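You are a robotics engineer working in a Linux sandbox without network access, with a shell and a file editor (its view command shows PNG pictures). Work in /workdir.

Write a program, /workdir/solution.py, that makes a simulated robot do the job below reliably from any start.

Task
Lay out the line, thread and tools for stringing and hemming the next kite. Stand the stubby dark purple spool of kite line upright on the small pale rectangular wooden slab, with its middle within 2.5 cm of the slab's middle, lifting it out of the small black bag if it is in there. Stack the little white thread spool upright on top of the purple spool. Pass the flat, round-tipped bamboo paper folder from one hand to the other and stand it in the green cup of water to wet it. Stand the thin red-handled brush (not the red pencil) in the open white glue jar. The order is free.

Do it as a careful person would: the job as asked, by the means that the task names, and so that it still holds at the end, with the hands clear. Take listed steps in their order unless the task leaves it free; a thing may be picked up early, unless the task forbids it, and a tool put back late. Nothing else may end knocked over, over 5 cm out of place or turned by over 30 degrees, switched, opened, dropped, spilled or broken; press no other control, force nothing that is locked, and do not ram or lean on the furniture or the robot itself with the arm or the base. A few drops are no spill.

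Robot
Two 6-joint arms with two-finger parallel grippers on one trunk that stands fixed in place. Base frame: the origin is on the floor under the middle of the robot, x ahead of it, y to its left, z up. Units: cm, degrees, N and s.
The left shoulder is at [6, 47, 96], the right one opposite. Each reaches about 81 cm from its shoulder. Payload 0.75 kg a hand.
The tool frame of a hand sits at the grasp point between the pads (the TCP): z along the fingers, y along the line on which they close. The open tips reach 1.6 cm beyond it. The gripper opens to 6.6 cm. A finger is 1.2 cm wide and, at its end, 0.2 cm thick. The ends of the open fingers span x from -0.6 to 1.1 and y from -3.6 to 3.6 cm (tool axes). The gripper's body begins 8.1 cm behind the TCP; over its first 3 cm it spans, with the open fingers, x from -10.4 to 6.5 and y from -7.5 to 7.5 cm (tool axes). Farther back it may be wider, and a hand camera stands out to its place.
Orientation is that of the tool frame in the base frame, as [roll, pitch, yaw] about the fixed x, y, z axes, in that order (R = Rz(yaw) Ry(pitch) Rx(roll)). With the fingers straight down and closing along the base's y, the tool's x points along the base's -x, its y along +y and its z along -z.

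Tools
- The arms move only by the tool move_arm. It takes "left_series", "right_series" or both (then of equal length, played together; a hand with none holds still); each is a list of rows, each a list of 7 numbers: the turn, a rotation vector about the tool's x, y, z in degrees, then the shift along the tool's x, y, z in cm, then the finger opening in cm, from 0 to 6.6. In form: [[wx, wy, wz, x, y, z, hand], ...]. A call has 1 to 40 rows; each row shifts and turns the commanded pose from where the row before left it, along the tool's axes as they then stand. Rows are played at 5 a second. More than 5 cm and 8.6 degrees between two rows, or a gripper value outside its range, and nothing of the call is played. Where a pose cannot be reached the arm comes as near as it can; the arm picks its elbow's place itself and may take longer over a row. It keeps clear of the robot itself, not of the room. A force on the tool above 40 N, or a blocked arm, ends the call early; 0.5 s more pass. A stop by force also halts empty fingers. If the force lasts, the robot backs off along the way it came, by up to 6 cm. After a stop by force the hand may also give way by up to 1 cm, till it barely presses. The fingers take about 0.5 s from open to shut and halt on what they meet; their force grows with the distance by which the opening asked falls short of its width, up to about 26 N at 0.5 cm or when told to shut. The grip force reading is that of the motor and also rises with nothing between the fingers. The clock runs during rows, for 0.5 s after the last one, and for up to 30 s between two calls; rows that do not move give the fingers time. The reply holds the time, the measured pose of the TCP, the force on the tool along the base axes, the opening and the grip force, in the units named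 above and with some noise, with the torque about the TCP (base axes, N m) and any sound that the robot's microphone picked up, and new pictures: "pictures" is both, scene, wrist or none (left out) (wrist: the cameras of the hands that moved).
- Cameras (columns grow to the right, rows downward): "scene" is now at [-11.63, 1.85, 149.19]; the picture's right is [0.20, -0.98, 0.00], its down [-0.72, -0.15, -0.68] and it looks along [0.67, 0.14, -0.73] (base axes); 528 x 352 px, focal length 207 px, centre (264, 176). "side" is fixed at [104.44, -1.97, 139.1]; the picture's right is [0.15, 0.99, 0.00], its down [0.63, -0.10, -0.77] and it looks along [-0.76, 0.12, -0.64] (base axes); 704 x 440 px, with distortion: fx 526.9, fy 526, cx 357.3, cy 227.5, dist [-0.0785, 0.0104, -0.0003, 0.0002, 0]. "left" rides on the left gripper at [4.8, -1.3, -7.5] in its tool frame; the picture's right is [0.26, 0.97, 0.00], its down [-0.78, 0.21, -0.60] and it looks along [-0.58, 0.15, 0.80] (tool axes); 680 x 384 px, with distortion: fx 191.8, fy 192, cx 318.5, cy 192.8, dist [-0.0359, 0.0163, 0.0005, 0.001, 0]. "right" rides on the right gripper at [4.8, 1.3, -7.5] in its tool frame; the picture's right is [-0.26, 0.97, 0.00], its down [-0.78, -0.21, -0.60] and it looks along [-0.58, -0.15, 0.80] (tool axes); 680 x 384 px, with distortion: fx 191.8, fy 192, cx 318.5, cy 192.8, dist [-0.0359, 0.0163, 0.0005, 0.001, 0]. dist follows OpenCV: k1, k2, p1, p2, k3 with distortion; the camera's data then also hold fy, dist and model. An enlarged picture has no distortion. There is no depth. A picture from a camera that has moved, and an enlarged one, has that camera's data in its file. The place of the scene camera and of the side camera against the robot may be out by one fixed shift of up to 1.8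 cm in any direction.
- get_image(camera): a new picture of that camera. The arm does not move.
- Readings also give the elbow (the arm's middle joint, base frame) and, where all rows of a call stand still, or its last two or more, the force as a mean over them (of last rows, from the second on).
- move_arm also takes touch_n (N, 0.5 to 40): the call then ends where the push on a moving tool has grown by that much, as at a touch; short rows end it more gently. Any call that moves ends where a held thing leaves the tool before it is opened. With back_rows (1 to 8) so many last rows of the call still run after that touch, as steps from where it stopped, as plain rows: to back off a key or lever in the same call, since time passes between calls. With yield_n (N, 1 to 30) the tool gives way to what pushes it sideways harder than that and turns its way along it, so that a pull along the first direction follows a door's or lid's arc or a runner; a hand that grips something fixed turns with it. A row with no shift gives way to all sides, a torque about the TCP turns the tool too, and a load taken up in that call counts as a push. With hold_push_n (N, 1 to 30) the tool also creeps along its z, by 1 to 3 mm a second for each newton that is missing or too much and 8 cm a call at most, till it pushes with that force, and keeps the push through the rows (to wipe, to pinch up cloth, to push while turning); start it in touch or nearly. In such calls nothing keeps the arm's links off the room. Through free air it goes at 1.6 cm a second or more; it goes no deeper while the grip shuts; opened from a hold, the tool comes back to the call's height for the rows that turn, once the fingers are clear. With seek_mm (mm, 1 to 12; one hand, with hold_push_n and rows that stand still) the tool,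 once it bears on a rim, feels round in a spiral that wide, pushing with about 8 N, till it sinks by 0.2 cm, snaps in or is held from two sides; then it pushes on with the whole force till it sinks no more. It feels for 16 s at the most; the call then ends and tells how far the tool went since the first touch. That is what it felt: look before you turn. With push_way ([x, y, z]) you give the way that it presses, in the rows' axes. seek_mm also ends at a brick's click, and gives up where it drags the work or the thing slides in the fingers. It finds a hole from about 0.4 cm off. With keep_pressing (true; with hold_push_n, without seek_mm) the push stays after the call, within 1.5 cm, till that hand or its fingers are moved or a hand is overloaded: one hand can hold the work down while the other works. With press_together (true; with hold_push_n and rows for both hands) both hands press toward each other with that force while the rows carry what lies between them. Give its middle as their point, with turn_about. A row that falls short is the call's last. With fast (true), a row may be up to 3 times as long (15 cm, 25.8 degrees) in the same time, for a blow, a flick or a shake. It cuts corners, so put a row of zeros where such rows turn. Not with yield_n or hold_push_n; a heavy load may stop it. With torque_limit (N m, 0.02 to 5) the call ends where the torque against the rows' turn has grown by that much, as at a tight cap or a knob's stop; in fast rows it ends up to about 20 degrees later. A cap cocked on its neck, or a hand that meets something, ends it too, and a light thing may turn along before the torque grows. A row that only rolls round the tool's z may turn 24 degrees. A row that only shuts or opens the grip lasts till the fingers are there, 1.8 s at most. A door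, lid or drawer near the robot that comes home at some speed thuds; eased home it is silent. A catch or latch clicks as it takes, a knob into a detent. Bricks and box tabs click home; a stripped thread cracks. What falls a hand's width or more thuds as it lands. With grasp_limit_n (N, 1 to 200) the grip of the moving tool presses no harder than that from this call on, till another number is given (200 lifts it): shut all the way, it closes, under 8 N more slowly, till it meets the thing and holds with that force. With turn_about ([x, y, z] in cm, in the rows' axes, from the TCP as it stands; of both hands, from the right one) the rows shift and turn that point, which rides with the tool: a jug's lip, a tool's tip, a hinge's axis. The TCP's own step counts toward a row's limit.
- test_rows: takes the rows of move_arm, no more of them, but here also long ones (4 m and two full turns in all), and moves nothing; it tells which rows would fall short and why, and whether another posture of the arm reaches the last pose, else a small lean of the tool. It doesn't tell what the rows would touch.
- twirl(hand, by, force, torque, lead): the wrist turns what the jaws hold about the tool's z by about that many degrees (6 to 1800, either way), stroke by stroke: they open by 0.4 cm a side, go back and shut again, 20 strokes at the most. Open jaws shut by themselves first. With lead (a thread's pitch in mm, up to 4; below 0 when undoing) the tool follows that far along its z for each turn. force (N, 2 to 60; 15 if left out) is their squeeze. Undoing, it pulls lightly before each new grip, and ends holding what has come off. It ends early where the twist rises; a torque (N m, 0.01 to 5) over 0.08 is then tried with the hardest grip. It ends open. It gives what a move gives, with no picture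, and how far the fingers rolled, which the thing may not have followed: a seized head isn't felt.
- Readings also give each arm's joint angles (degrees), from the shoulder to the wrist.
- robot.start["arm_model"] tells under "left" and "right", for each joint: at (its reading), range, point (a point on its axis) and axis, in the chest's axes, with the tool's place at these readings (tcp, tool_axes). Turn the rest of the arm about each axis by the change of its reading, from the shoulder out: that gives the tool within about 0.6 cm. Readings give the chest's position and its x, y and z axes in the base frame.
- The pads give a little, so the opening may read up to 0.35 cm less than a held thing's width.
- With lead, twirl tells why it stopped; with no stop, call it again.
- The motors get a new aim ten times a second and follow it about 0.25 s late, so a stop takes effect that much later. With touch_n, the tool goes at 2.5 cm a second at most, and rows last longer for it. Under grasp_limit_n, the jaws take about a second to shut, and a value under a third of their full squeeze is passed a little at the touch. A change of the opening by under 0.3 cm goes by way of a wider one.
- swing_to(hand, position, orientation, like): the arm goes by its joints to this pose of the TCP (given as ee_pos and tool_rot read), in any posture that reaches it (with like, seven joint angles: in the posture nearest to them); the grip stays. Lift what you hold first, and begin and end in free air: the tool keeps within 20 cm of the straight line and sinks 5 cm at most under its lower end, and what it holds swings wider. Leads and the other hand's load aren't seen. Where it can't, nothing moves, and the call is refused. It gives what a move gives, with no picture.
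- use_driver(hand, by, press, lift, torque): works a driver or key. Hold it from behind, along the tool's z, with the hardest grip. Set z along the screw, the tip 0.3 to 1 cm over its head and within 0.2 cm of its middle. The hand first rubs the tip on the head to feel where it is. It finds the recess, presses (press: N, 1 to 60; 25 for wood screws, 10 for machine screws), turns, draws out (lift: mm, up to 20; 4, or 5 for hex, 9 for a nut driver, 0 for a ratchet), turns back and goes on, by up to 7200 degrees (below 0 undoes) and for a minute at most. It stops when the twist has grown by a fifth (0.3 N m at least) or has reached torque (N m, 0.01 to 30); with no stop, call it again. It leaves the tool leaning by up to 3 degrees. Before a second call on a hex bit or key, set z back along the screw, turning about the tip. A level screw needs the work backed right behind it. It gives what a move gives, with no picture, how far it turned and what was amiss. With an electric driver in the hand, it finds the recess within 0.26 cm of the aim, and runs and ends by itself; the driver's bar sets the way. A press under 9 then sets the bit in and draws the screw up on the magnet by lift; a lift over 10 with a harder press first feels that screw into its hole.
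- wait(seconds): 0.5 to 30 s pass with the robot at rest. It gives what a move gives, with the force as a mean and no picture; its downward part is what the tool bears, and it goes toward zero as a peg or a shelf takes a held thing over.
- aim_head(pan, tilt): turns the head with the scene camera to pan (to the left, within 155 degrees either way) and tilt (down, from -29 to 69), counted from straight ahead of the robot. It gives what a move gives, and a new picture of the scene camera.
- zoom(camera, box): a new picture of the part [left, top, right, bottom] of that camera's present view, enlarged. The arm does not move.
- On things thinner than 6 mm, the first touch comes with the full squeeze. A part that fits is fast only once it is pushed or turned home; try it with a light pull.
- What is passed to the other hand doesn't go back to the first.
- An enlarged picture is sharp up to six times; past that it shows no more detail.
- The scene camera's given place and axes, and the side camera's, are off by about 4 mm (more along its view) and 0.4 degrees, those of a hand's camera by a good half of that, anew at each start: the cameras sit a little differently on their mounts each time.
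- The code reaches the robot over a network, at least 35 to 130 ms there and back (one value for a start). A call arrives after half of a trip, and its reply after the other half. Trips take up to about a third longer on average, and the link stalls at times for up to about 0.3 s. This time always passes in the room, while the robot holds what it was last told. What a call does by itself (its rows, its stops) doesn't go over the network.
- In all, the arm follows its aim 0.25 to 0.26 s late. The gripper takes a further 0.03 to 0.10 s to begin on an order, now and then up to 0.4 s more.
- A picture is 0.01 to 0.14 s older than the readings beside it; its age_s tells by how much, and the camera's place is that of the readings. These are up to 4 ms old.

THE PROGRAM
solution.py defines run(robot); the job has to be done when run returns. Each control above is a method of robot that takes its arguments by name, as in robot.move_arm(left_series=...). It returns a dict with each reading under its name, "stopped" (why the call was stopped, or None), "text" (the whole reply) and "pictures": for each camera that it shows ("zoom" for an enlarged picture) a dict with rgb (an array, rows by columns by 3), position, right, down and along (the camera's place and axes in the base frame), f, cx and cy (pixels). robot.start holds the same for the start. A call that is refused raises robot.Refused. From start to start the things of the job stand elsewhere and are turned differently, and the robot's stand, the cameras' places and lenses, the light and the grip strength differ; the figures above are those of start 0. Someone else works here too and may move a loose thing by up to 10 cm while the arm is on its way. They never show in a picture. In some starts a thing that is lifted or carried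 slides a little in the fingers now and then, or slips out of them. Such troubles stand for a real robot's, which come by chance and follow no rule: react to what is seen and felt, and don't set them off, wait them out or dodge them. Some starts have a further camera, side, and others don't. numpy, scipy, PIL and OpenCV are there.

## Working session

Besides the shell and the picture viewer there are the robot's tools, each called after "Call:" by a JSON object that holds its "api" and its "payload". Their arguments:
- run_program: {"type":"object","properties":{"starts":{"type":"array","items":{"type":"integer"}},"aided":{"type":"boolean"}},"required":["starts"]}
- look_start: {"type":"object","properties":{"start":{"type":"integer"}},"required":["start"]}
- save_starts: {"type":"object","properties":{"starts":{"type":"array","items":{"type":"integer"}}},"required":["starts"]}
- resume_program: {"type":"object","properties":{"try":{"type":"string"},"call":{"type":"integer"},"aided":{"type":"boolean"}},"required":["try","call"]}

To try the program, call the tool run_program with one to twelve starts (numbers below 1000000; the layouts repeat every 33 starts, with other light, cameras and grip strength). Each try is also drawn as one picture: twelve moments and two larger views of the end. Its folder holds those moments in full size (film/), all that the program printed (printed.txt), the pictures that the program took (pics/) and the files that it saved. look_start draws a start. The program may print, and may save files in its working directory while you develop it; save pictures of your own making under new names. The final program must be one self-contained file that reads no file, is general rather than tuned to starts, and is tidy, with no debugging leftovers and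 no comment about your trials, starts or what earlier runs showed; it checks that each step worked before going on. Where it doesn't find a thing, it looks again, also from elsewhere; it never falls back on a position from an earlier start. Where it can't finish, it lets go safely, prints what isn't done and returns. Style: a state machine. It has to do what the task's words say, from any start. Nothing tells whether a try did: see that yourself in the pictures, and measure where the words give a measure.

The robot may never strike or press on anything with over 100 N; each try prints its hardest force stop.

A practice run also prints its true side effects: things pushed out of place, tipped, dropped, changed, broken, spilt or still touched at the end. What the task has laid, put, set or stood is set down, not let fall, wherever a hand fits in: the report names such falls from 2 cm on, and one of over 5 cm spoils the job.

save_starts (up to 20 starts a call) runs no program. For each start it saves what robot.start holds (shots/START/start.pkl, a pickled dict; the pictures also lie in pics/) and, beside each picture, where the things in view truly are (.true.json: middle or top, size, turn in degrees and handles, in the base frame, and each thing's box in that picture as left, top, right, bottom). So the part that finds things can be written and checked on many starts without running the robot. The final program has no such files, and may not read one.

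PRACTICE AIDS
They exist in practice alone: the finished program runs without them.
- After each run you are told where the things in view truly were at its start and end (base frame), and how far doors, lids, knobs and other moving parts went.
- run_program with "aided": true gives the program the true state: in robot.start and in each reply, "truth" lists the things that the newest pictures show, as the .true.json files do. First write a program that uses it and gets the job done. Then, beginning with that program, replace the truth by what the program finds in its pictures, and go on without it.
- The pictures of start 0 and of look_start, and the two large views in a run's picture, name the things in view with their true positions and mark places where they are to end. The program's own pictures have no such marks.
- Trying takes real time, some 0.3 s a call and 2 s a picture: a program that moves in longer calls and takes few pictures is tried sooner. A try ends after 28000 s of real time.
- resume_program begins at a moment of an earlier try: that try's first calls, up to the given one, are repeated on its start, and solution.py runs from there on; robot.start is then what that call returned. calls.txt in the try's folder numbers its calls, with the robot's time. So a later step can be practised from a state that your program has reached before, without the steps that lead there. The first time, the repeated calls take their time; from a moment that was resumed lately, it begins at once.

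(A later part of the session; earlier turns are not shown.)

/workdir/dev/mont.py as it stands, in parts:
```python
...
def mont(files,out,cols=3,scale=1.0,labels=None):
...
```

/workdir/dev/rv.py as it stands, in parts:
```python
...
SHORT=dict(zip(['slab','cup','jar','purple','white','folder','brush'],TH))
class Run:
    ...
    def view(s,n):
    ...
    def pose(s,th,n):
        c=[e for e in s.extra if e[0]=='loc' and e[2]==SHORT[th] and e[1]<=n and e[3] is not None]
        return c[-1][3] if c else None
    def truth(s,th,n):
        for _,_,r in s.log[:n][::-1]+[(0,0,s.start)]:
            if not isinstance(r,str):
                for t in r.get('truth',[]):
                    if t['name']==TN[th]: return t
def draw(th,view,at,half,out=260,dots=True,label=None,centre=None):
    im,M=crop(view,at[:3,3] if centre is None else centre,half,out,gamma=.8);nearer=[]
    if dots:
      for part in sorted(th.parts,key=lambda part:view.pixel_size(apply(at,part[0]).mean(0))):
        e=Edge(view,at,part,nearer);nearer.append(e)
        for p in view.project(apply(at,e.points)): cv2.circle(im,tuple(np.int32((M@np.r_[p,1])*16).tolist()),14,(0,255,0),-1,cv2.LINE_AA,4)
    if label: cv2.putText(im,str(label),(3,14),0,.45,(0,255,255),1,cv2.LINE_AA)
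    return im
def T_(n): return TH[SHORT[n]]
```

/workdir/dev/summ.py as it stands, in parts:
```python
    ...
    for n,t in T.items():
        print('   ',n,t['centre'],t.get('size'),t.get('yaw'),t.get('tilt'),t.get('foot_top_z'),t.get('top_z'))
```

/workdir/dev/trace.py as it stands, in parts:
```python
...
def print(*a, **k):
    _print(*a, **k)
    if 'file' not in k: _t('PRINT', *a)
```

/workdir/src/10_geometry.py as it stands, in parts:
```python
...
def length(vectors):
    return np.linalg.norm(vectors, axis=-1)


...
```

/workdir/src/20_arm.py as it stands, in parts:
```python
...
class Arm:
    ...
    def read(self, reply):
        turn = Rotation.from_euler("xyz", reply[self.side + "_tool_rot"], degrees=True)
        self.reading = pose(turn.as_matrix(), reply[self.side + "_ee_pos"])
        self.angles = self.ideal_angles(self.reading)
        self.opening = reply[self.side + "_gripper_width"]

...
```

Call:
{"api": "run_program", "payload": {"starts": [101,103,106,109,111,112,113,119], "aided": true}}

```text
start 101: the program ran to its end; ended at 257 s after 138 calls; force stops 0; side effects: black bag was pushed out of place; picture: runs/008_start101/film.png
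truly, at the start (base frame, cm): line spool middle [57.5, -20.0, 73.8], turned -80.0 degrees; dye sample board middle [41.8, -4.4, 72.2], turned 179.0 degrees; thread spool middle [31.9, 2.9, 73.9], turned 161.0 degrees; bamboo paper folder middle [42.2, -23.0, 72.1], turned -116.0 degrees; rinse cup middle [39.4, 27.7, 76.1], turned -119.0 degrees; glue brush middle [49.7, 8.5, 72.1], turned -17.0 degrees; glue jar middle [50.9, 26.1, 76.4], turned -173.0 degrees; paper offcut middle [54.0, -8.7, 72.0], its own corners [[51.8, -4.8, 71.8], [52.8, -10.0, 72.2], [55.7, -13.0, 71.8], [54.9, -2.6, 71.8]], 100% lying open; paper offcut middle [53.5, -15.8, 72.0], its own corners [[49.9, -14.4, 71.8], [51.0, -17.0, 71.8], [54.4, -17.3, 72.1], [56.8, -14.5, 71.8]], 100% lying open
truly, at the end (base frame, cm): line spool middle [41.8, -4.3, 74.7], turned -94.0 degrees; dye sample board middle [41.8, -4.4, 72.2], turned 179.0 degrees; thread spool middle [41.8, -4.5, 78.8], turned -145.0 degrees; bamboo paper folder middle [39.2, 26.1, 79.3], turned 75.0 degrees; rinse cup middle [39.4, 27.7, 76.1], turned -119.0 degrees; glue brush middle [51.5, 24.8, 79.9], turned 100.0 degrees; glue jar middle [50.9, 26.1, 76.4], turned -173.0 degrees; paper offcut middle [53.5, -15.8, 72.0], its own corners [[49.7, -15.3, 71.8], [51.4, -17.5, 71.8], [54.8, -17.0, 72.1], [56.4, -13.8, 71.8]], 100% lying open; small open bag middle [46.5, -10.6, 74.1]; paper offcut middle [57.3, -13.5, 72.0], its own corners [[55.2, -12.7, 71.9], [55.7, -13.7, 71.9], [59.5, -15.0, 71.8], [58.1, -12.8, 71.8]], 100% lying open; paper strip middle [73.3, -30.0, 72.0], its own corners [[64.8, -28.2, 72.0], [65.1, -30.7, 72.0], [82.0, -31.1, 72.0], [81.3, -29.0, 72.0]], 100% lying open; paper offcut middle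 [59.7, -11.4, 72.0], its own corners [[59.2, -8.9, 71.8], [58.3, -13.0, 71.8], [60.8, -12.3, 72.0], [60.9, -10.3, 71.8]], 100% lying open; paper offcut middle [54.0, -8.7, 72.0], its own corners [[51.8, -4.8, 71.8], [52.8, -10.0, 72.2], [55.7, -13.0, 71.8], [54.9, -2.6, 71.8]], 100% lying open
All done.

start 103: the program ran to its end; ended at 292 s after 176 calls; force stops 0; side effects: none; picture: runs/008_start103/film.png
truly, at the start (base frame, cm): line spool middle [49.7, -28.9, 73.8], turned -5.0 degrees; dye sample board middle [38.4, -6.1, 72.2], turned 5.0 degrees; thread spool middle [25.5, -2.8, 73.9], turned -103.0 degrees; bamboo paper folder middle [37.1, -26.1, 72.1], turned 26.0 degrees; rinse cup middle [36.1, 32.6, 76.1], turned 75.0 degrees; glue brush middle [41.5, 6.9, 72.1], turned 176.0 degrees; glue jar middle [50.6, 17.6, 76.4], turned 22.0 degrees
truly, at the end (base frame, cm): line spool middle [38.3, -6.1, 74.7], turned -12.0 degrees; dye sample board middle [38.4, -6.1, 72.2], turned 5.0 degrees; thread spool middle [38.4, -6.1, 78.8], turned -164.0 degrees; bamboo paper folder middle [37.0, 34.0, 79.3], turned -124.0 degrees; rinse cup middle [36.1, 32.6, 76.1], turned 75.0 degrees; glue brush middle [51.1, 15.7, 80.6], turned 86.0 degrees; glue jar middle [51.4, 17.5, 76.4], turned 17.0 degrees; small open bag middle [55.7, -22.7, 73.4]; paper offcut middle [53.5, -15.8, 72.0], its own corners [[49.9, -14.4, 71.8], [51.0, -17.0, 71.8], [54.4, -17.3, 72.1], [56.8, -14.5, 71.8]], 100% lying open; paper offcut middle [57.3, -13.5, 72.0], its own corners [[55.2, -12.7, 71.9], [55.7, -13.7, 71.9], [59.5, -14.9, 71.8], [58.1, -12.8, 71.8]], 100% lying open; paper offcut middle [54.0, -8.7, 72.0], its own corners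 [[51.8, -4.8, 71.8], [52.8, -10.0, 72.2], [55.7, -13.0, 71.8], [54.9, -2.6, 71.8]], 100% lying open; paper offcut middle [59.7, -11.4, 72.0], its own corners [[59.2, -8.9, 71.8], [58.3, -13.0, 71.8], [60.8, -12.3, 72.0], [60.9, -10.3, 71.8]], 100% lying open; paper strip middle [73.3, -30.0, 72.0], its own corners [[64.8, -28.2, 72.0], [65.1, -30.7, 72.0], [82.0, -31.1, 72.0], [81.3, -29.0, 72.0]], 100% lying open; paper offcut middle [57.2, -5.3, 71.9], its own corners [[55.0, -2.3, 71.8], [51.9, -4.5, 71.8], [60.8, -8.6, 71.8], [60.5, -5.3, 71.8]], 100% lying open
Setback: the glue jar is no longer in sight
Setback: the glue jar is no longer in sight
Setback: the glue jar is no longer in sight
All done.

start 106: the program ran to its end; ended at 234 s after 139 calls; force stops 0; side effects: black bag was pushed out of place; picture: runs/008_start106/film.png
truly, at the start (base frame, cm): line spool middle [67.5, -16.2, 73.9], turned 174.0 degrees; dye sample board middle [52.0, -3.4, 72.2], turned -135.0 degrees; thread spool middle [37.2, -10.6, 73.9], turned 56.0 degrees; bamboo paper folder middle [39.9, -26.8, 72.1], turned 162.0 degrees; rinse cup middle [48.5, 33.4, 76.1], turned 165.0 degrees; glue brush middle [49.1, 9.1, 72.1], turned -178.0 degrees; glue jar middle [67.0, 20.5, 76.4], turned 75.0 degrees; paper offcut middle [64.7, -11.5, 72.3], its own corners [[60.9, -11.9, 72.9], [62.7, -9.8, 73.0], [66.0, -10.2, 72.1], [67.6, -13.5, 71.8]], 100% lying open; small open bag middle [68.5, -14.0, 73.9]; paper offcut middle [64.0, -8.7, 72.0], its own corners [[61.8, -4.8, 71.8], [62.8, -10.0, 72.1], [65.7, -13.0, 71.8], [64.9, -2.6, 71.9]], 100% lying open
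truly, at the end (base frame, cm): line spool middle [52.4, -3.4, 74.7], turned -153.0 degrees; dye sample board middle [52.0, -3.4, 72.2], turned -135.0 degrees; thread spool middle [52.3, -3.6, 78.9], turned 105.0 degrees; bamboo paper folder middle [47.6, 32.0, 79.3], turned 59.0 degrees; rinse cup middle [48.5, 33.4, 76.1], turned 165.0 degrees; glue brush middle [68.3, 21.0, 79.9], turned -148.0 degrees; glue jar middle [67.0, 20.5, 76.4], turned 75.0 degrees; small open bag middle [51.6, -4.3, 74.5]; paper offcut middle [61.6, -7.5, 72.6], its own corners [[60.6, -11.2, 72.1], [59.3, -8.8, 71.8], [61.1, -5.9, 72.2], [64.1, -5.8, 74.3]], 100% lying open; paper offcut middle [66.3, -11.7, 72.0], its own corners [[64.1, -11.0, 71.8], [64.7, -12.0, 71.8], [68.6, -12.9, 72.0], [67.0, -10.9, 72.0]], 100% lying open
All done.

start 109: the program ran to its end; ended at 360 s after 178 calls; force stops 0; side effects: black bag was pushed out of place; picture: runs/008_start109/film.png
truly, at the start (base frame, cm): line spool middle [47.0, -22.6, 73.8], turned 80.0 degrees; dye sample board middle [40.7, -4.7, 72.2], turned 80.0 degrees; thread spool middle [26.4, -5.6, 73.9], turned 169.0 degrees; bamboo paper folder middle [37.1, -28.4, 72.1], turned 179.0 degrees; rinse cup middle [44.3, 18.3, 76.1], turned 13.0 degrees; glue brush middle [28.0, 15.3, 72.1], turned -116.0 degrees; glue jar middle [52.5, 7.6, 76.4], turned -16.0 degrees; small open bag middle [53.0, -23.3, 73.7]; paper offcut middle [53.5, -15.8, 72.0], its own corners [[49.9, -14.4, 71.8], [51.0, -17.0, 71.8], [54.4, -17.3, 72.1], [56.8, -14.5, 71.8]], 100% lying open; paper offcut middle [57.3, -13.5, 72.0], its own corners [[55.2, -12.7, 71.9], [55.7, -13.7, 71.9], [59.5, -14.9, 71.8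], [58.1, -12.8, 71.8]], 100% lying open; paper offcut middle [54.0, -8.7, 72.0], its own corners [[51.8, -4.8, 71.8], [52.8, -10.0, 72.2], [55.7, -13.0, 71.8], [54.9, -2.6, 71.8]], 100% lying open; paper offcut middle [59.7, -11.4, 72.0], its own corners [[59.2, -8.9, 71.8], [58.3, -13.0, 71.8], [60.8, -12.3, 72.0], [60.9, -10.3, 71.8]], 100% lying open; paper offcut middle [57.2, -5.3, 71.9], its own corners [[55.0, -2.3, 71.8], [51.9, -4.5, 71.8], [60.8, -8.6, 71.8], [60.5, -5.3, 71.8]], 100% lying open; paper offcut middle [60.2, -2.0, 71.9], its own corners [[58.2, -0.7, 72.3], [58.5, -4.4, 71.9], [61.7, -5.5, 71.8], [61.8, 0.5, 71.8]], 100% lying open
truly, at the end (base frame, cm): line spool middle [40.6, -4.5, 74.7], turned -48.0 degrees; dye sample board middle [40.7, -4.7, 72.2], turned 80.0 degrees; thread spool middle [40.5, -4.6, 78.9], turned 103.0 degrees; bamboo paper folder middle [42.6, 17.6, 78.7], turned 20.0 degrees; rinse cup middle [44.3, 18.3, 76.1], turned 13.0 degrees; glue brush middle [53.9, 7.5, 79.9], turned -179.0 degrees; glue jar middle [52.5, 7.6, 76.4], turned -16.0 degrees; paper offcut middle [53.5, -15.8, 72.0], its own corners [[49.9, -14.4, 71.8], [51.0, -17.0, 71.8], [54.4, -17.3, 72.1], [56.8, -14.5, 71.8]], 100% lying open; paper offcut middle [57.3, -13.5, 72.0], its own corners [[55.2, -12.7, 71.9], [55.7, -13.7, 71.9], [59.5, -14.9, 71.8], [58.1, -12.8, 71.8]], 100% lying open; small open bag middle [35.4, -7.4, 74.4]; paper strip middle [73.3, -30.0, 72.0], its own corners [[64.8, -28.2, 72.0], [65.1, -30.7, 72.0], [82.0, -31.1, 72.0], [81.3, -29.0, 72.0]], 100% lying open; paper offcut middle [59.7, -11.4, 72.0], its own corners [[59.2, -8.9, 71.8], [58.3, -13.0, 71.8], [60.8, -12.3, 72.0], [60.9, -10.3, 71.8]], 100% lying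 open; paper offcut middle [54.0, -8.7, 72.0], its own corners [[51.8, -4.8, 71.8], [52.8, -10.0, 72.2], [55.7, -13.0, 71.8], [54.9, -2.6, 71.8]], 100% lying open
All done.

start 111: the program ran to its end; ended at 255 s after 140 calls; force stops 0; side effects: none; picture: runs/008_start111/film.png
truly, at the start (base frame, cm): line spool middle [41.2, -11.0, 74.7], turned 32.0 degrees; dye sample board middle [44.6, -9.5, 72.2], turned -12.0 degrees; thread spool middle [30.7, -8.4, 73.9], turned 66.0 degrees; bamboo paper folder middle [35.3, -27.3, 72.1], turned -30.0 degrees; rinse cup middle [36.2, 16.4, 76.1], turned 12.0 degrees; glue brush middle [31.3, 4.8, 72.1], turned 174.0 degrees; glue jar middle [52.7, 23.1, 76.4], turned 54.0 degrees; small open bag middle [45.4, -18.6, 74.3]; paper offcut middle [53.4, -20.5, 71.9], its own corners [[49.6, -19.5, 71.8], [51.0, -21.9, 71.8], [54.4, -22.0, 72.0], [56.6, -19.0, 71.8]], 100% lying open; paper offcut middle [54.0, -13.7, 72.0], its own corners [[51.8, -9.8, 71.8], [52.8, -15.0, 72.2], [55.7, -18.0, 71.8], [54.9, -7.6, 71.8]], 100% lying open; paper offcut middle [57.3, -18.5, 72.0], its own corners [[55.2, -17.7, 71.9], [55.6, -18.7, 71.9], [59.5, -19.9, 71.8], [58.1, -17.8, 71.8]], 100% lying open
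truly, at the end (base frame, cm): line spool middle [44.6, -9.5, 74.7], turned 96.0 degrees; dye sample board middle [44.6, -9.5, 72.2], turned -12.0 degrees; thread spool middle [44.5, -9.7, 78.8], turned -95.0 degrees; bamboo paper folder middle [35.0, 15.2, 79.3], turned 47.0 degrees; rinse cup middle [36.2, 16.4, 76.1], turned 12.0 degrees; glue brush middle [53.3, 21.3, 80.6], turned 99.0 degrees; glue jar middle [52.7, 23.1, 76.4], turned 54.0 degrees; small open bag middle [45.4, -18.7, 74.0]; paper offcut middle [53.4, -20.5, 71.9], its own corners [[49.6, -19.5, 71.8], [51.0, -21.9, 71.8], [54.4, -22.0, 72.0], [56.6, -19.0, 71.8]], 100% lying open; paper offcut middle [57.3, -18.5, 72.0], its own corners [[55.2, -17.7, 71.9], [55.6, -18.7, 71.9], [59.5, -19.9, 71.8], [58.1, -17.8, 71.8]], 100% lying open; paper offcut middle [54.0, -13.7, 72.0], its own corners [[51.8, -9.8, 71.8], [52.8, -15.0, 72.2], [55.7, -18.0, 71.8], [54.9, -7.6, 71.8]], 100% lying open; paper offcut middle [59.7, -16.4, 72.0], its own corners [[59.2, -13.9, 71.8], [58.3, -18.0, 71.8], [60.8, -17.3, 72.0], [60.9, -15.3, 71.8]], 100% lying open; paper offcut middle [57.2, -10.3, 71.9], its own corners [[55.0, -7.3, 71.8], [51.9, -9.6, 71.8], [60.8, -13.6, 71.8], [60.5, -10.3, 71.8]], 100% lying open; paper strip middle [73.3, -35.0, 72.0], its own corners [[64.8, -33.2, 72.0], [65.1, -35.7, 72.0], [82.0, -36.1, 72.0], [81.3, -34.0, 72.0]], 100% lying open; paper offcut middle [60.2, -7.0, 71.9], its own corners [[58.2, -5.7, 72.3], [58.5, -9.4, 71.9], [61.7, -10.5, 71.8], [61.8, -4.6, 71.8]], 100% lying open
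All done.

start 112: the program ran to its end; ended at 281 s after 158 calls; force stops 0; side effects: none; picture: runs/008_start112/film.png
truly, at the start (base frame, cm): line spool middle [47.4, -20.1, 73.8], turned -154.0 degrees; dye sample board middle [40.2, -3.5, 72.2], turned -180.0 degrees; thread spool middle [33.5, 10.9, 73.9], turned -75.0 degrees; bamboo paper folder middle [32.8, -20.3, 72.1], turned 19.0 degrees; rinse cup middle [40.5, 23.8, 76.1], turned 124.0 degrees; glue brush middle [35.0, 16.1, 72.1], turned -179.0 degrees; glue jar middle [58.9, 15.5, 76.4], turned -85.0 degrees; paper offcut middle [53.5, -10.8, 72.0], its own corners [[49.9, -9.4, 71.8], [51.0, -12.0, 71.8], [54.4, -12.3, 72.1], [56.8, -9.5, 71.8]], 100% lying open; small open bag middle [55.5, -17.8, 73.4]; paper offcut middle [54.0, -3.7, 72.0], its own corners [[51.8, 0.2, 71.8], [52.8, -5.0, 72.2], [55.7, -8.0, 71.8], [54.9, 2.4, 71.8]], 100% lying open; paper offcut middle [57.2, -0.3, 71.9], its own corners [[55.0, 2.7, 71.8], [51.9, 0.4, 71.8], [60.8, -3.6, 71.8], [60.5, -0.3, 71.8]], 100% lying open; paper offcut middle [57.3, -8.5, 72.0], its own corners [[55.2, -7.7, 71.9], [55.7, -8.7, 71.9], [59.5, -10.0, 71.8], [58.1, -7.8, 71.8]], 100% lying open; paper offcut middle [60.2, 3.0, 71.9], its own corners [[58.2, 4.3, 72.3], [58.5, 0.6, 71.9], [61.7, -0.5, 71.8], [61.8, 5.4, 71.8]], 100% lying open; paper offcut middle [59.7, -6.4, 72.0], its own corners [[59.2, -3.9, 71.8], [58.3, -8.0, 71.8], [60.8, -7.3, 72.0], [60.9, -5.3, 71.8]], 100% lying open
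truly, at the end (base frame, cm): line spool middle [40.1, -3.8, 74.7], turned -142.0 degrees; dye sample board middle [40.2, -3.5, 72.2], turned -180.0 degrees; thread spool middle [40.2, -3.8, 78.8], turned -158.0 degrees; bamboo paper folder middle [39.5, 22.5, 79.3], turned 61.0 degrees; rinse cup middle [40.5, 23.8, 76.1], turned 124.0 degrees; glue brush middle [58.9, 13.6, 80.5], turned 98.0 degrees; glue jar middle [58.9, 15.5, 76.4], turned -85.0 degrees; small open bag middle [55.5, -17.8, 73.4]; paper offcut middle [53.5, -10.8, 72.0], its own corners [[49.9, -9.4, 71.8], [51.0, -12.0, 71.8], [54.4, -12.3, 72.1], [56.8, -9.5, 71.8]], 100% lying open; paper offcut middle [57.3, -8.5, 72.0], its own corners [[55.2, -7.7, 71.9], [55.7, -8.7, 71.9], [59.5, -10.0, 71.8], [58.1, -7.8, 71.8]], 100% lying open; paper strip middle [73.3, -25.0, 72.0], its own corners [[64.8, -23.2, 72.0], [65.1, -25.7, 72.0], [82.0, -26.1, 72.0], [81.3, -24.0, 72.0]], 100% lying open; paper offcut middle [59.7, -6.4, 72.0], its own corners [[59.2, -3.9, 71.8], [58.3, -8.0, 71.8], [60.8, -7.3, 72.0], [60.9, -5.3, 71.8]], 100% lying open; paper offcut middle [54.0, -3.7, 72.0], its own corners [[51.8, 0.2, 71.8], [52.8, -5.0, 72.2], [55.7, -8.0, 71.8], [54.9, 2.4, 71.8]], 100% lying open
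All done.

start 113: the program ran to its end; ended at 254 s after 129 calls; force stops 0; side effects: line spool on the floor; line spool was dropped, not set down; picture: runs/008_start113/film.png
truly, at the start (base frame, cm): line spool middle [49.7, -12.4, 73.9], turned 98.0 degrees; dye sample board middle [46.0, -2.0, 72.2], turned 0.0 degrees; thread spool middle [32.6, 5.9, 73.9], turned -96.0 degrees; bamboo paper folder middle [36.2, -11.9, 72.1], turned -103.0 degrees; rinse cup middle [39.7, 29.3, 76.1], turned -43.0 degrees; glue brush middle [40.6, 17.4, 72.1], turned -17.0 degrees; glue jar middle [58.5, 10.8, 76.4], turned 82.0 degrees; paper offcut middle [58.5, -10.8, 72.0], its own corners [[54.9, -9.4, 71.8], [56.0, -12.0, 71.8], [59.4, -12.3, 72.1], [61.8, -9.5, 71.8]], 100% lying open; small open bag middle [60.6, -17.7, 73.4]; paper offcut middle [59.0, -3.7, 72.0], its own corners [[56.8, 0.2, 71.8], [57.8, -5.0, 72.2], [60.7, -8.0, 71.8], [59.9, 2.4, 71.8]], 100% lying open; paper offcut middle [62.3, -8.5, 72.0], its own corners [[60.2, -7.7, 71.9], [60.7, -8.7, 71.9], [64.5, -10.0, 71.8], [63.1, -7.8, 71.8]], 100% lying open; paper offcut middle [62.2, -0.3, 71.9], its own corners [[60.0, 2.7, 71.8], [56.9, 0.4, 71.8], [65.8, -3.6, 71.8], [65.5, -0.3, 71.8]], 100% lying open; paper offcut middle [64.7, -6.4, 72.0], its own corners [[64.2, -3.9, 71.8], [63.3, -8.0, 71.8], [65.8, -7.3, 72.0], [65.9, -5.3, 71.8]], 100% lying open
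truly, at the end (base frame, cm): line spool middle [109.8, -49.2, 2.1], turned -4.0 degrees; dye sample board middle [46.0, -2.0, 72.2], turned 0.0 degrees; thread spool middle [32.6, 5.9, 73.9], turned -96.0 degrees; bamboo paper folder middle [40.1, 27.5, 78.7], turned 102.0 degrees; rinse cup middle [39.7, 29.3, 76.1], turned -43.0 degrees; glue brush middle [59.9, 10.9, 79.9], turned -175.0 degrees; glue jar middle [58.5, 10.8, 76.4], turned 82.0 degrees; small open bag middle [60.6, -17.8, 73.4]; paper offcut middle [58.5, -10.8, 72.0], its own corners [[54.9, -9.4, 71.8], [56.0, -12.0, 71.8], [59.4, -12.3, 72.1], [61.8, -9.5, 71.8]], 100% lying open; paper offcut middle [62.3, -8.5, 72.0], its own corners [[60.2, -7.7, 71.9], [60.7, -8.7, 71.9], [64.5, -10.0, 71.8], [63.1, -7.8, 71.8]], 100% lying open
Setback: the right arm was stopped: stopped in row 9 (right hand): the held thing left the tool; the commanded pose is now the measured one
Not done: standing the purple spool on the slab
Not done: stacking the white spool on the purple one

start 119: the program ran to its end; ended at 320 s after 184 calls; force stops 0; side effects: black bag was pushed out of place; picture: runs/008_start119/film.png
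truly, at the start (base frame, cm): line spool middle [56.4, -26.2, 73.8], turned 121.0 degrees; dye sample board middle [36.1, -14.2, 72.2], turned 156.0 degrees; thread spool middle [26.7, -0.4, 73.9], turned 36.0 degrees; bamboo paper folder middle [34.1, -28.4, 72.1], turned -15.0 degrees; rinse cup middle [29.0, 12.5, 76.1], turned 91.0 degrees; glue brush middle [48.4, 3.1, 72.1], turned 170.0 degrees; glue jar middle [50.7, 21.6, 76.4], turned -153.0 degrees; paper offcut middle [54.0, -13.7, 72.0], its own corners [[51.8, -9.8, 71.8], [52.8, -15.0, 72.2], [55.7, -18.0, 71.8], [54.9, -7.6, 71.8]], 100% lying open; paper offcut middle [57.2, -10.3, 71.9], its own corners [[55.0, -7.3, 71.8], [51.9, -9.5, 71.8], [60.8, -13.6, 71.8], [60.5, -10.3, 71.8]], 100% lying open; paper offcut middle [60.2, -7.0, 71.9], its own corners [[58.2, -5.7, 72.3], [58.5, -9.4, 71.9], [61.7, -10.5, 71.8], [61.8, -4.5, 71.8]], 100% lying open; paper offcut middle [53.5, -20.8, 72.0], its own corners [[49.9, -19.4, 71.8], [51.0, -22.0, 71.8], [54.4, -22.3, 72.1], [56.8, -19.5, 71.8]], 100% lying open; paper offcut middle [57.3, -18.5, 72.0], its own corners [[55.2, -17.7, 71.9], [55.7, -18.7, 71.9], [59.5, -19.9, 71.8], [58.1, -17.8, 71.8]], 100% lying open; paper offcut middle [59.7, -16.4, 72.0], its own corners [[59.2, -13.9, 71.8], [58.3, -18.0, 71.8], [60.8, -17.3, 72.0], [60.9, -15.3, 71.8]], 100% lying open
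truly, at the end (base frame, cm): line spool middle [36.1, -14.3, 74.7], turned -5.0 degrees; dye sample board middle [36.1, -14.2, 72.2], turned 156.0 degrees; thread spool middle [35.8, -14.2, 78.8], turned 170.0 degrees; bamboo paper folder middle [30.4, 13.5, 78.6], turned -141.0 degrees; rinse cup middle [29.0, 12.5, 76.1], turned 91.0 degrees; glue brush middle [51.0, 19.8, 80.6], turned 99.0 degrees; glue jar middle [50.7, 21.6, 76.4], turned -153.0 degrees; small open bag middle [45.8, -21.8, 73.4]; paper offcut middle [51.2, -16.4, 72.0], its own corners [[50.4, -12.6, 71.8], [48.8, -15.0, 71.8], [50.4, -18.0, 72.1], [54.0, -18.5, 71.9]], 100% lying open; paper offcut middle [57.3, -18.5, 72.0], its own corners [[55.2, -17.7, 71.9], [55.7, -18.7, 71.9], [59.5, -19.9, 71.8], [58.1, -17.8, 71.8]], 100% lying open; paper offcut middle [54.0, -13.7, 72.0], its own corners [[52.0, -9.7, 71.8], [52.7, -14.9, 72.2], [55.5, -18.1, 71.8], [55.1, -7.7, 71.8]], 100% lying open; paper offcut middle [59.7, -16.4, 72.0], its own corners [[59.2, -13.9, 71.8], [58.3, -18.0, 71.8], [60.8, -17.3, 72.0], [60.9, -15.3, 71.8]], 100% lying open; paper offcut middle [57.2, -10.3, 71.9], its own corners [[55.0, -7.3, 71.8], [51.9, -9.5, 71.8], [60.7, -13.6, 71.8], [60.5, -10.3, 71.8]], 100% lying open; paper strip middle [73.3, -35.0, 72.0], its own corners [[64.8, -33.2, 72.0], [65.1, -35.7, 72.0], [82.0, -36.1, 72.0], [81.3, -34.0, 72.0]], 100% lying open
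Setback: the left arm was stopped: stopped in row 1 (left hand): the held thing left the tool; the commanded pose is now the measured one
Setback: the left arm was stopped: stopped in row 11 (left hand): the held thing left the tool; the commanded pose is now the measured one
All done.
```

```bash
cd /workdir && cat >> dev/rv.py <<'E'
def calls(R,state,thing):
    """call ranges of the states in the trace"""
    L=[l for l in open(f'/workdir/runs/{R.name}/trace.txt') if ' == ' in l]+['9999 == END']
    return [(int(a.split()[0]),int(b.split()[0])) for a,b in zip(L,L[1:]) if state in a and SHORT[thing] in a]
def views_in(R,a,b): return [n for n in sorted(R.vinfo) if a<n<=b]
E
cat > /tmp/t.py <<'E'
exec(open('/workdir/dev/rv.py').read())
ims=[]
for nm in sys.argv[1:]:
    R=Run(nm);a,b=calls(R,'PICK','purple')[-1];c,d=calls(R,'PLACE','purple')[0]
    for n in views_in(R,a,b)+views_in(R,c,d)[:2]:
        ims.append(draw(T_('purple'),R.view(n),R.pose('purple',n+1),8,265,False,f'{nm[-3:]} {n}'))
    print(nm,[(n,R.truth('bag',n) and R.truth('bag',n)['centre']) for n in (b-3,b,b+2,b+3,d)])
mont(ims,'/tmp/a.png',6)
E
python3 /tmp/t.py 008_start101 008_start106 008_start109 008_start119 007_start99; for s in 101 106 109 119; do grep -A14 "PICK purple" runs/008_start$s/trace.txt | grep -E "grip|loc|move right 2"; grep -m1 bag runs/008_start$s/trace.txt; done
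```

```text
008_start101 [(69, [55.5, -22.8, 73.4]), (72, [55.0, -21.6, 74.9]), (74, [44.9, -10.4, 75.7]), (75, [45.0, -10.5, 75.6]), (81, [46.5, -10.6, 74.1])]
008_start106 [(70, [68.7, -14.0, 73.9]), (73, [68.5, -14.8, 74.9]), (75, [52.1, -5.0, 75.7]), (76, [52.0, -5.0, 75.7]), (82, [51.6, -4.3, 74.5])]
008_start109 [(80, [53.0, -23.3, 73.7]), (83, [52.5, -23.0, 76.4]), (85, [37.2, -8.5, 76.3]), (86, [37.2, -8.5, 76.3]), (92, [35.4, -7.4, 74.4])]
008_start119 [(69, [55.5, -27.8, 73.4]), (72, [55.5, -27.8, 73.4]), (74, [45.8, -21.8, 73.4]), (75, [45.8, -21.8, 73.4]), (81, [45.8, -21.8, 73.4])]
007_start99 [(69, [60.5, -17.8, 73.4]), (72, [60.3, -17.7, 73.4]), (74, [60.3, -17.7, 73.4]), (75, [60.3, -17.7, 73.4]), (82, [60.3, -17.7, 73.4])]
 66   loc purple spool True 0.71 [ 57.39 -18.79  73.80] ax[0.00 0.00 1.00] d0.10
 69   loc purple spool True 0.70 [ 57.36 -18.78  73.80] ax[0.00 0.00 1.00] d0.03
 70   move right 2 [ 57.34 -19.18  75.71] tilt 16 head -93 err [-0.02  0.01 -0.00] slack 12
 71   grip right 4.03
 75   loc slab True 0.88 [41.71 -3.20 72.25] ax[0.00 0.00 1.00] d0.05
 15   bag [ 56.00 -23.20  71.80]
 67   loc purple spool True 0.48 [ 66.93 -17.37  73.80] ax[0.00 0.00 1.00] d0.14
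 70   loc purple spool True 0.56 [ 67.07 -17.00  73.80] ax[0.00 0.00 1.00] d0.40
 71   move right 2 [ 66.72 -17.30  75.49] tilt 40 head -139 err [ 0.09 -0.01 -0.06] slack 6
 72   grip right 4.06
 76   loc slab True 0.67 [51.44 -4.60 72.25] ax[0.00 0.00 1.00] d0.07
 15   bag [ 69.20 -14.00  71.80]
 77   loc purple spool True 0.62 [ 45.22 -22.43  73.80] ax[0.00 0.00 1.00] d0.08
 80   loc purple spool True 0.57 [ 45.19 -22.48  73.80] ax[0.00 0.00 1.00] d0.05
 81   move right 2 [ 44.95 -22.44  75.80] tilt 8 head 171 err [0.02 0.04 0.02] slack 26
 82   grip right 4.11
 86   loc slab True 0.67 [38.97 -4.68 72.25] ax[0.00 0.00 1.00] d0.05
 15   bag [ 53.20 -23.60  71.80]
 66   loc purple spool True 0.64 [ 57.19 -25.93  73.80] ax[0.00 0.00 1.00] d0.04
 69   loc purple spool True 0.63 [ 57.18 -25.92  73.80] ax[0.00 0.00 1.00] d0.02
 70   move right 2 [ 57.08 -26.25  75.72] tilt 8 head -107 err [ 0.00 -0.03 -0.09] slack 20
 71   grip right 4.06
 75   loc slab True 0.89 [ 36.82 -13.90  72.25] ax[0.00 0.00 1.00] d0.01
 15   bag [ 56.80 -29.20  71.80]
```

View /tmp/a.png

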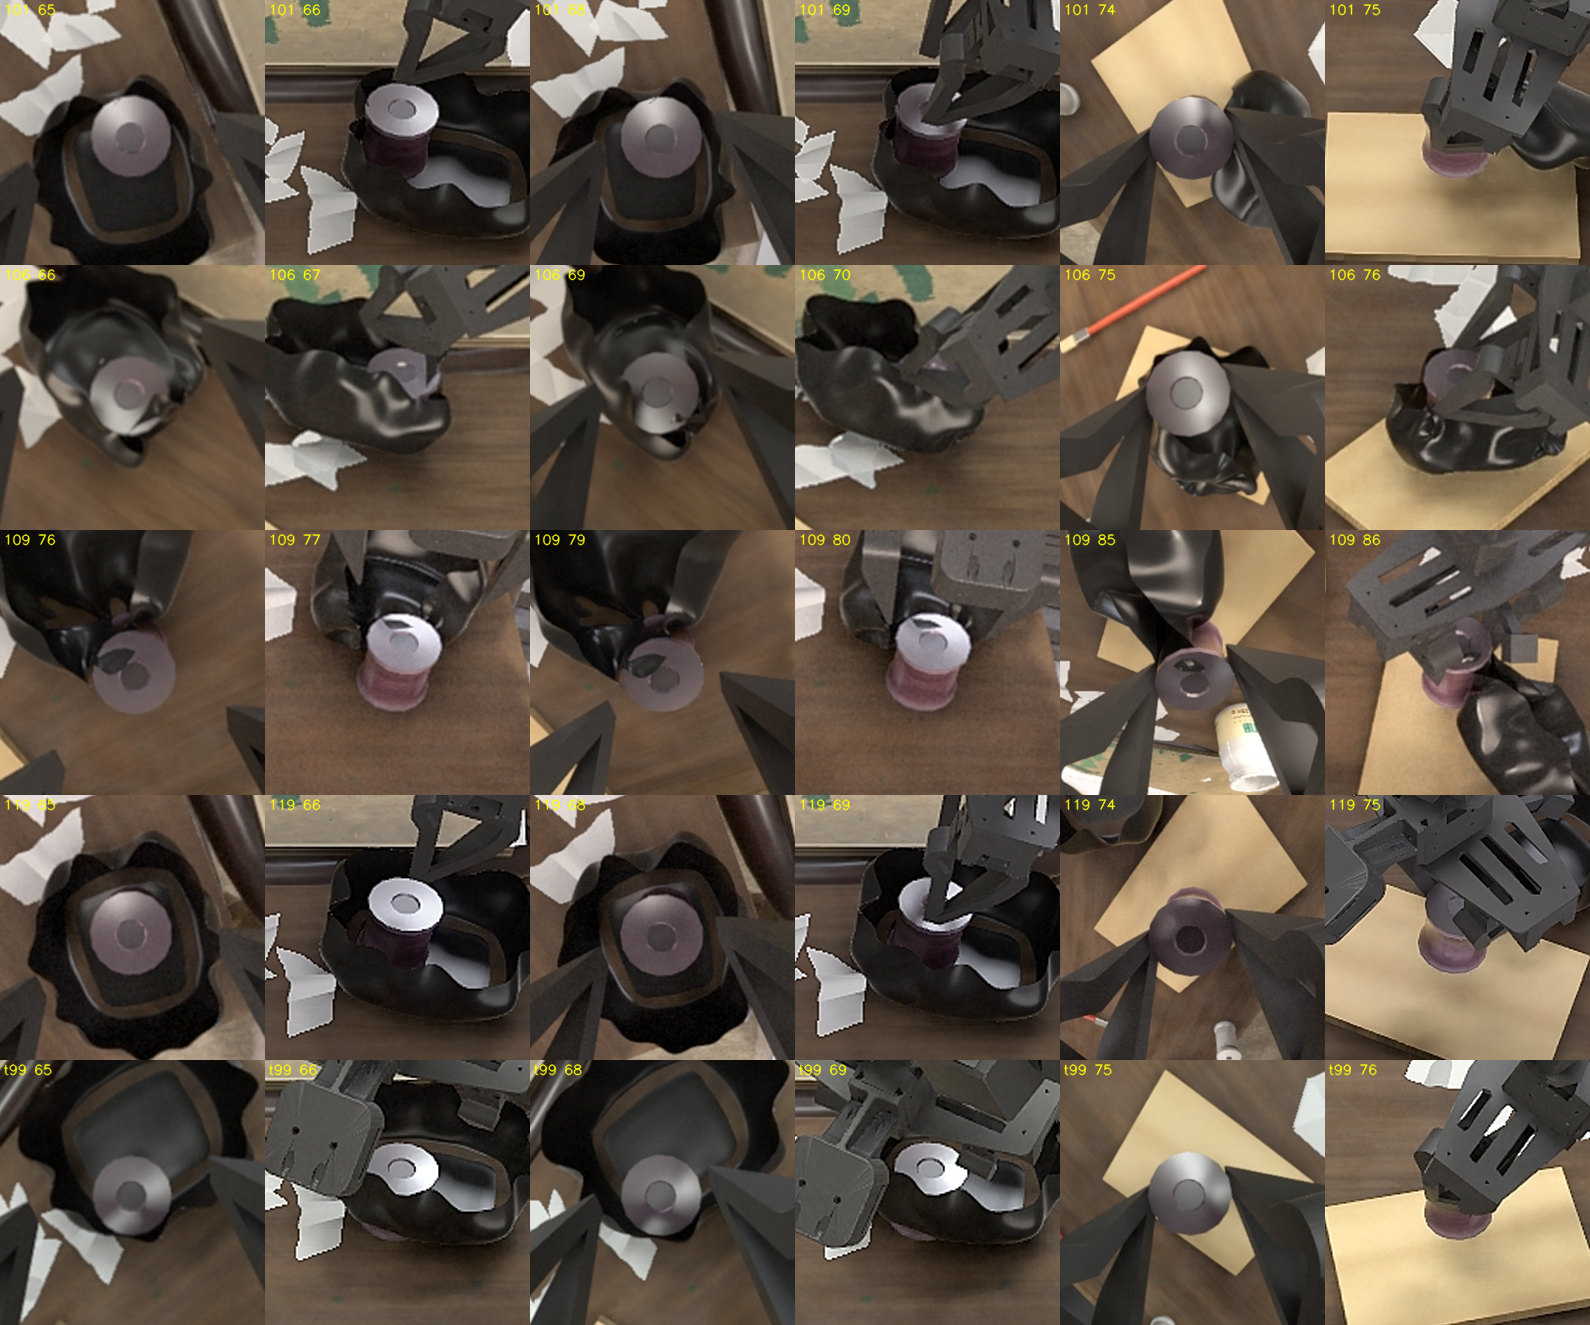

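```bash
cd /workdir && cat dev/summ.py | head -20; cat > /tmp/t.py <<'E'
exec(open('/workdir/dev/rv.py').read())
from summ import truth
import json
ims=[]
for s in range(33):
    T=truth(s);p=T.get('line spool');b=T.get('small open bag')
    d=np.subtract(p['centre'],b['centre']) if p and b else None
    print(s,p and p['centre'],b and b['centre'],b and b.get('size'),b and b.get('foot_top_z'),None if d is None else '%.1f'%length(d[:2]))
E
python3 /tmp/t.py
```

```text
import pickle,json,glob,os,sys
import numpy as np
def truth(s):
    T={}
    for f in glob.glob(f'/workdir/shots/{s}/pics/*.true.json'):
        for t in json.load(open(f))['things']:
            T.setdefault(t['name'],t)
    return T
if __name__=='__main__':
  for s in sorted(int(x) for x in os.listdir('/workdir/shots')):
    d=pickle.load(open(f'/workdir/shots/{s}/start.pkl','rb'))
    T=truth(s)
    print('==',s,list(d['pictures']),d['left_ee_pos'],d['right_ee_pos'],d['chest position'],d['head pan, tilt'],d['pictures']['scene']['position'],d['pictures']['scene']['f'], d['pictures'].get('side',{}).get('position'),d['pictures'].get('side',{}).get('f'), d['pictures']['left']['f'])
    for n,t in T.items():
        print('   ',n,t['centre'],t.get('size'),t.get('yaw'),t.get('tilt'),t.get('foot_top_z'),t.get('top_z'))
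0 [58.4, -15.4, 73.8] [60.5, -17.8, 73.4] None None 3.2
1 [47.6, -22.8, 73.8] [55.5, -22.8, 73.4] None None 7.9
2 [57.5, -20.0, 73.8] None None None None
3 [49.2, -30.5, 73.8] [60.5, -27.8, 73.4] None None 11.6
4 [49.7, -28.9, 73.8] [55.7, -22.7, 73.4] None None 8.6
5 [43.7, -21.0, 73.8] [55.5, -17.8, 73.4] None None 12.2
6 [57.5, -30.2, 73.8] None None None None
7 [67.5, -16.2, 73.9] None None None None
8 [55.5, -20.7, 73.8] None None None None
9 [57.5, -20.1, 73.8] [55.6, -18.1, 73.5] None None 2.8
10 [47.0, -22.6, 73.8] [52.9, -23.3, 73.7] None None 5.9
11 [55.0, -19.2, 73.8] [55.5, -17.8, 73.4] None None 1.5
12 [41.2, -11.0, 74.7] [45.4, -18.6, 74.3] None None 8.7
13 [47.4, -20.1, 73.8] [55.5, -17.8, 73.4] None None 8.4
14 [49.7, -12.4, 73.9] None None None None
15 [49.6, -19.1, 73.8] [50.5, -17.8, 73.4] None None 1.6
16 [55.5, -16.4, 73.8] [55.5, -17.8, 73.4] None None 1.4
17 [53.8, -22.6, 73.8] [55.5, -22.8, 73.4] None None 1.7
18 [51.8, -26.2, 73.8] [50.5, -22.8, 73.4] None None 3.6
19 [56.9, -20.6, 73.8] [55.5, -22.8, 73.4] None None 2.6
20 [56.4, -26.2, 73.8] [55.5, -27.8, 73.4] None None 1.8
21 [52.5, -24.9, 73.8] [55.5, -22.8, 73.4] None None 3.7
22 [48.7, -22.7, 73.8] [55.6, -22.8, 73.4] None None 6.9
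23 [54.6, -19.3, 73.8] [53.0, -18.9, 73.4] None None 1.6
24 [53.1, -26.6, 73.8] [54.4, -28.8, 74.0] None None 2.6
25 [52.1, -29.1, 73.8] [55.8, -23.1, 73.7] None None 7.0
26 [55.0, -20.5, 73.8] None None None None
27 [57.3, -21.2, 73.8] [55.5, -22.8, 73.4] None None 2.4
28 [46.5, -22.7, 73.8] [47.1, -23.2, 73.4] None None 0.8
29 [48.6, -19.8, 73.8] [50.4, -18.0, 73.4] None None 2.5
30 [57.4, -18.2, 73.8] None None None None
31 [51.3, -29.9, 73.8] [60.5, -27.8, 73.4] None None 9.4
32 [57.7, -24.2, 73.8] [55.5, -22.8, 73.4] None None 2.6
```

```bash
cd /workdir && grep -A22 "PICK purple" runs/008_start113/trace.txt | grep -v learn| cut -c1-170; grep -B3 -A50 -m1 "PICK brush" runs/008_start119/trace.txt | grep -vE "learn|loc (slab|cup|glue|pur|whi|pap)" | cut -c1-170; ls runs/008_start113/film runs/008_start113/pics | head -30
```

```text
 63 == PICK purple spool right cpu 25
 64   move right 1 [ 48.36 -13.10  81.19] tilt 32 head -173 err [-0.03  0.15  0.16] slack 19
 66   loc purple spool True 0.57 [ 48.71 -13.06  73.90] ax[0.99 0.13 0.00] d0.18
 67   move right 1 [ 48.18 -13.13  78.64] tilt 32 head -173 err [-0.23 -0.06 -0.06] slack 17
 69   loc purple spool True 0.55 [ 48.74 -13.07  73.90] ax[0.99 0.14 0.00] d0.03
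 70   move right 2 [ 48.21 -13.15  74.19] tilt 32 head -172 err [-0.11 -0.00  0.00] slack 13
 71   grip right 4.03
 72   move right 1 [ 48.22 -13.15  80.65] tilt 32 head -173 err [-0.24 -0.10 -0.56] slack 18
 72 == PLACE purple spool right cpu 26
 73 STOP stopped in row 9 (right hand): the held thing left the tool; the commanded pose is now the measured one
 73 SOUND heard: thud
 73 PRINT Setback: the right arm was stopped: stopped in row 9 (right hand): the held thing left the tool; the commanded pose is now the measured one
 73 == RECOVER purple spool right cpu 26
 74 SOUND heard: thud
 74   grip right 0.0
 75   grip right 6.4
 76   move right 1 [ 47.03 -10.48  88.61] tilt 17 head 160 err [-0.03  0.12  1.23] slack 36
 77 == SURVEY purple spool right cpu 26
 78   move right 1 [ 42.00 -37.00 100.00] tilt 20 head 70 err [0.09 0.02 0.33] slack 55
 88 == CHOOSE purple spool right cpu 35
 88   plan brush left 3.25 tilt 24 head -10 hold 3.7
 88   plan brush right inf 
 88 == PICK brush left cpu 35
 89   move left 1 [52.54  2.80 80.61] tilt 24 head -10 err [-0.07  0.14 -0.20] slack 13
 91   loc brush True 0.85 [49.22  3.38 72.15] ax[ 0.98 -0.18  0.00] d0.30
 92   move left 1 [52.83  2.71 75.53] tilt 24 head -11 err [ 0.03 -0.20 -0.04] slack 7
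 94   loc brush True 0.79 [49.23  3.37 72.15] ax[ 0.98 -0.18  0.00] d0.02
 95   move left 2 [52.84  2.69 73.61] tilt 24 head -11 err [ 0.27 -0.25  0.15] slack 4
 96 STOP stopped in row 1 (left hand): the held thing left the tool; the commanded pose is now the measured one
 96 PRINT Setback: the left arm was stopped: stopped in row 1 (left hand): the held thing left the tool; the commanded pose is now the measured one
 96 == RECOVER brush left cpu 36
 97   grip left 2.73
 98   move left 1 [50.34  3.01 80.07] tilt 25 head -10 err [0.14 0.06 0.24] slack 17
 99 == SURVEY brush left cpu 36
100   move left 1 [ 38.00  42.00 100.00] tilt 20 head -75 err [-0.27 -0.14 -0.08] slack 55
106   loc brush True 0.77 [49.06  3.44 72.15] ax[ 0.98 -0.18  0.00] d0.18
106   bag [ 48.40 -22.40  71.80]
106 == CHOOSE brush left cpu 53
106   plan brush left 3.25 tilt 24 head -10 hold 3.7
106   plan brush right inf 
106 == PICK brush left cpu 53
107   move left 1 [52.68  2.77 80.61] tilt 24 head -10 err [0.10 0.06 0.01] slack 12
109   loc brush True 0.83 [49.34  3.36 72.15] ax[ 0.98 -0.19  0.00] d0.29
110   move left 1 [52.96  2.67 75.53] tilt 24 head -11 err [0.08 0.12 0.02] slack 7
112   loc brush True 0.79 [49.48  3.32 72.15] ax[ 0.98 -0.19  0.00] d0.14
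113   move left 2 [53.09  2.63 73.61] tilt 24 head -11 err [-0.05  0.02  0.09] slack 5
114   grip left 0.55
115   move left 1 [53.04  2.48 77.61] tilt 24 head -11 err [-0.51  0.41 -1.74] slack 8
115 == PLACE brush left cpu 54
116 STOP stopped in row 11 (left hand): the held thing left the tool; the commanded pose is now the measured one
116 PRINT Setback: the left arm was stopped: stopped in row 11 (left hand): the held thing left the tool; the commanded pose is now the measured one
116 == RECOVER brush left cpu 54
117   grip left 0.0
118   grip left 2.81
119   move left 1 [54.70 11.74 88.82] tilt 26 head -41 err [-0.80  0.36 -0.13] slack -6
120 == SURVEY brush left cpu 54
121   move left 1 [ 38.00  42.00 100.00] tilt 20 head -75 err [-0.02  0.15  0.22] slack 55
runs/008_start113/film:
00_0s.png
01_6s.png
02_35s.png
03_49s.png
04_67s.png
05_82s.png
06_114s.png
07_128s.png
08_160s.png
09_182s.png
10_233s.png
11_254s.png

runs/008_start113/pics:
000_left.json
000_left.png
000_right.json
000_right.png
000_scene.json
000_scene.png
000_side.json
000_side.png
004_scene.json
004_scene.png
005_zoom.json
005_zoom.png
006_zoom.json
006_zoom.png
007_zoom.json
```

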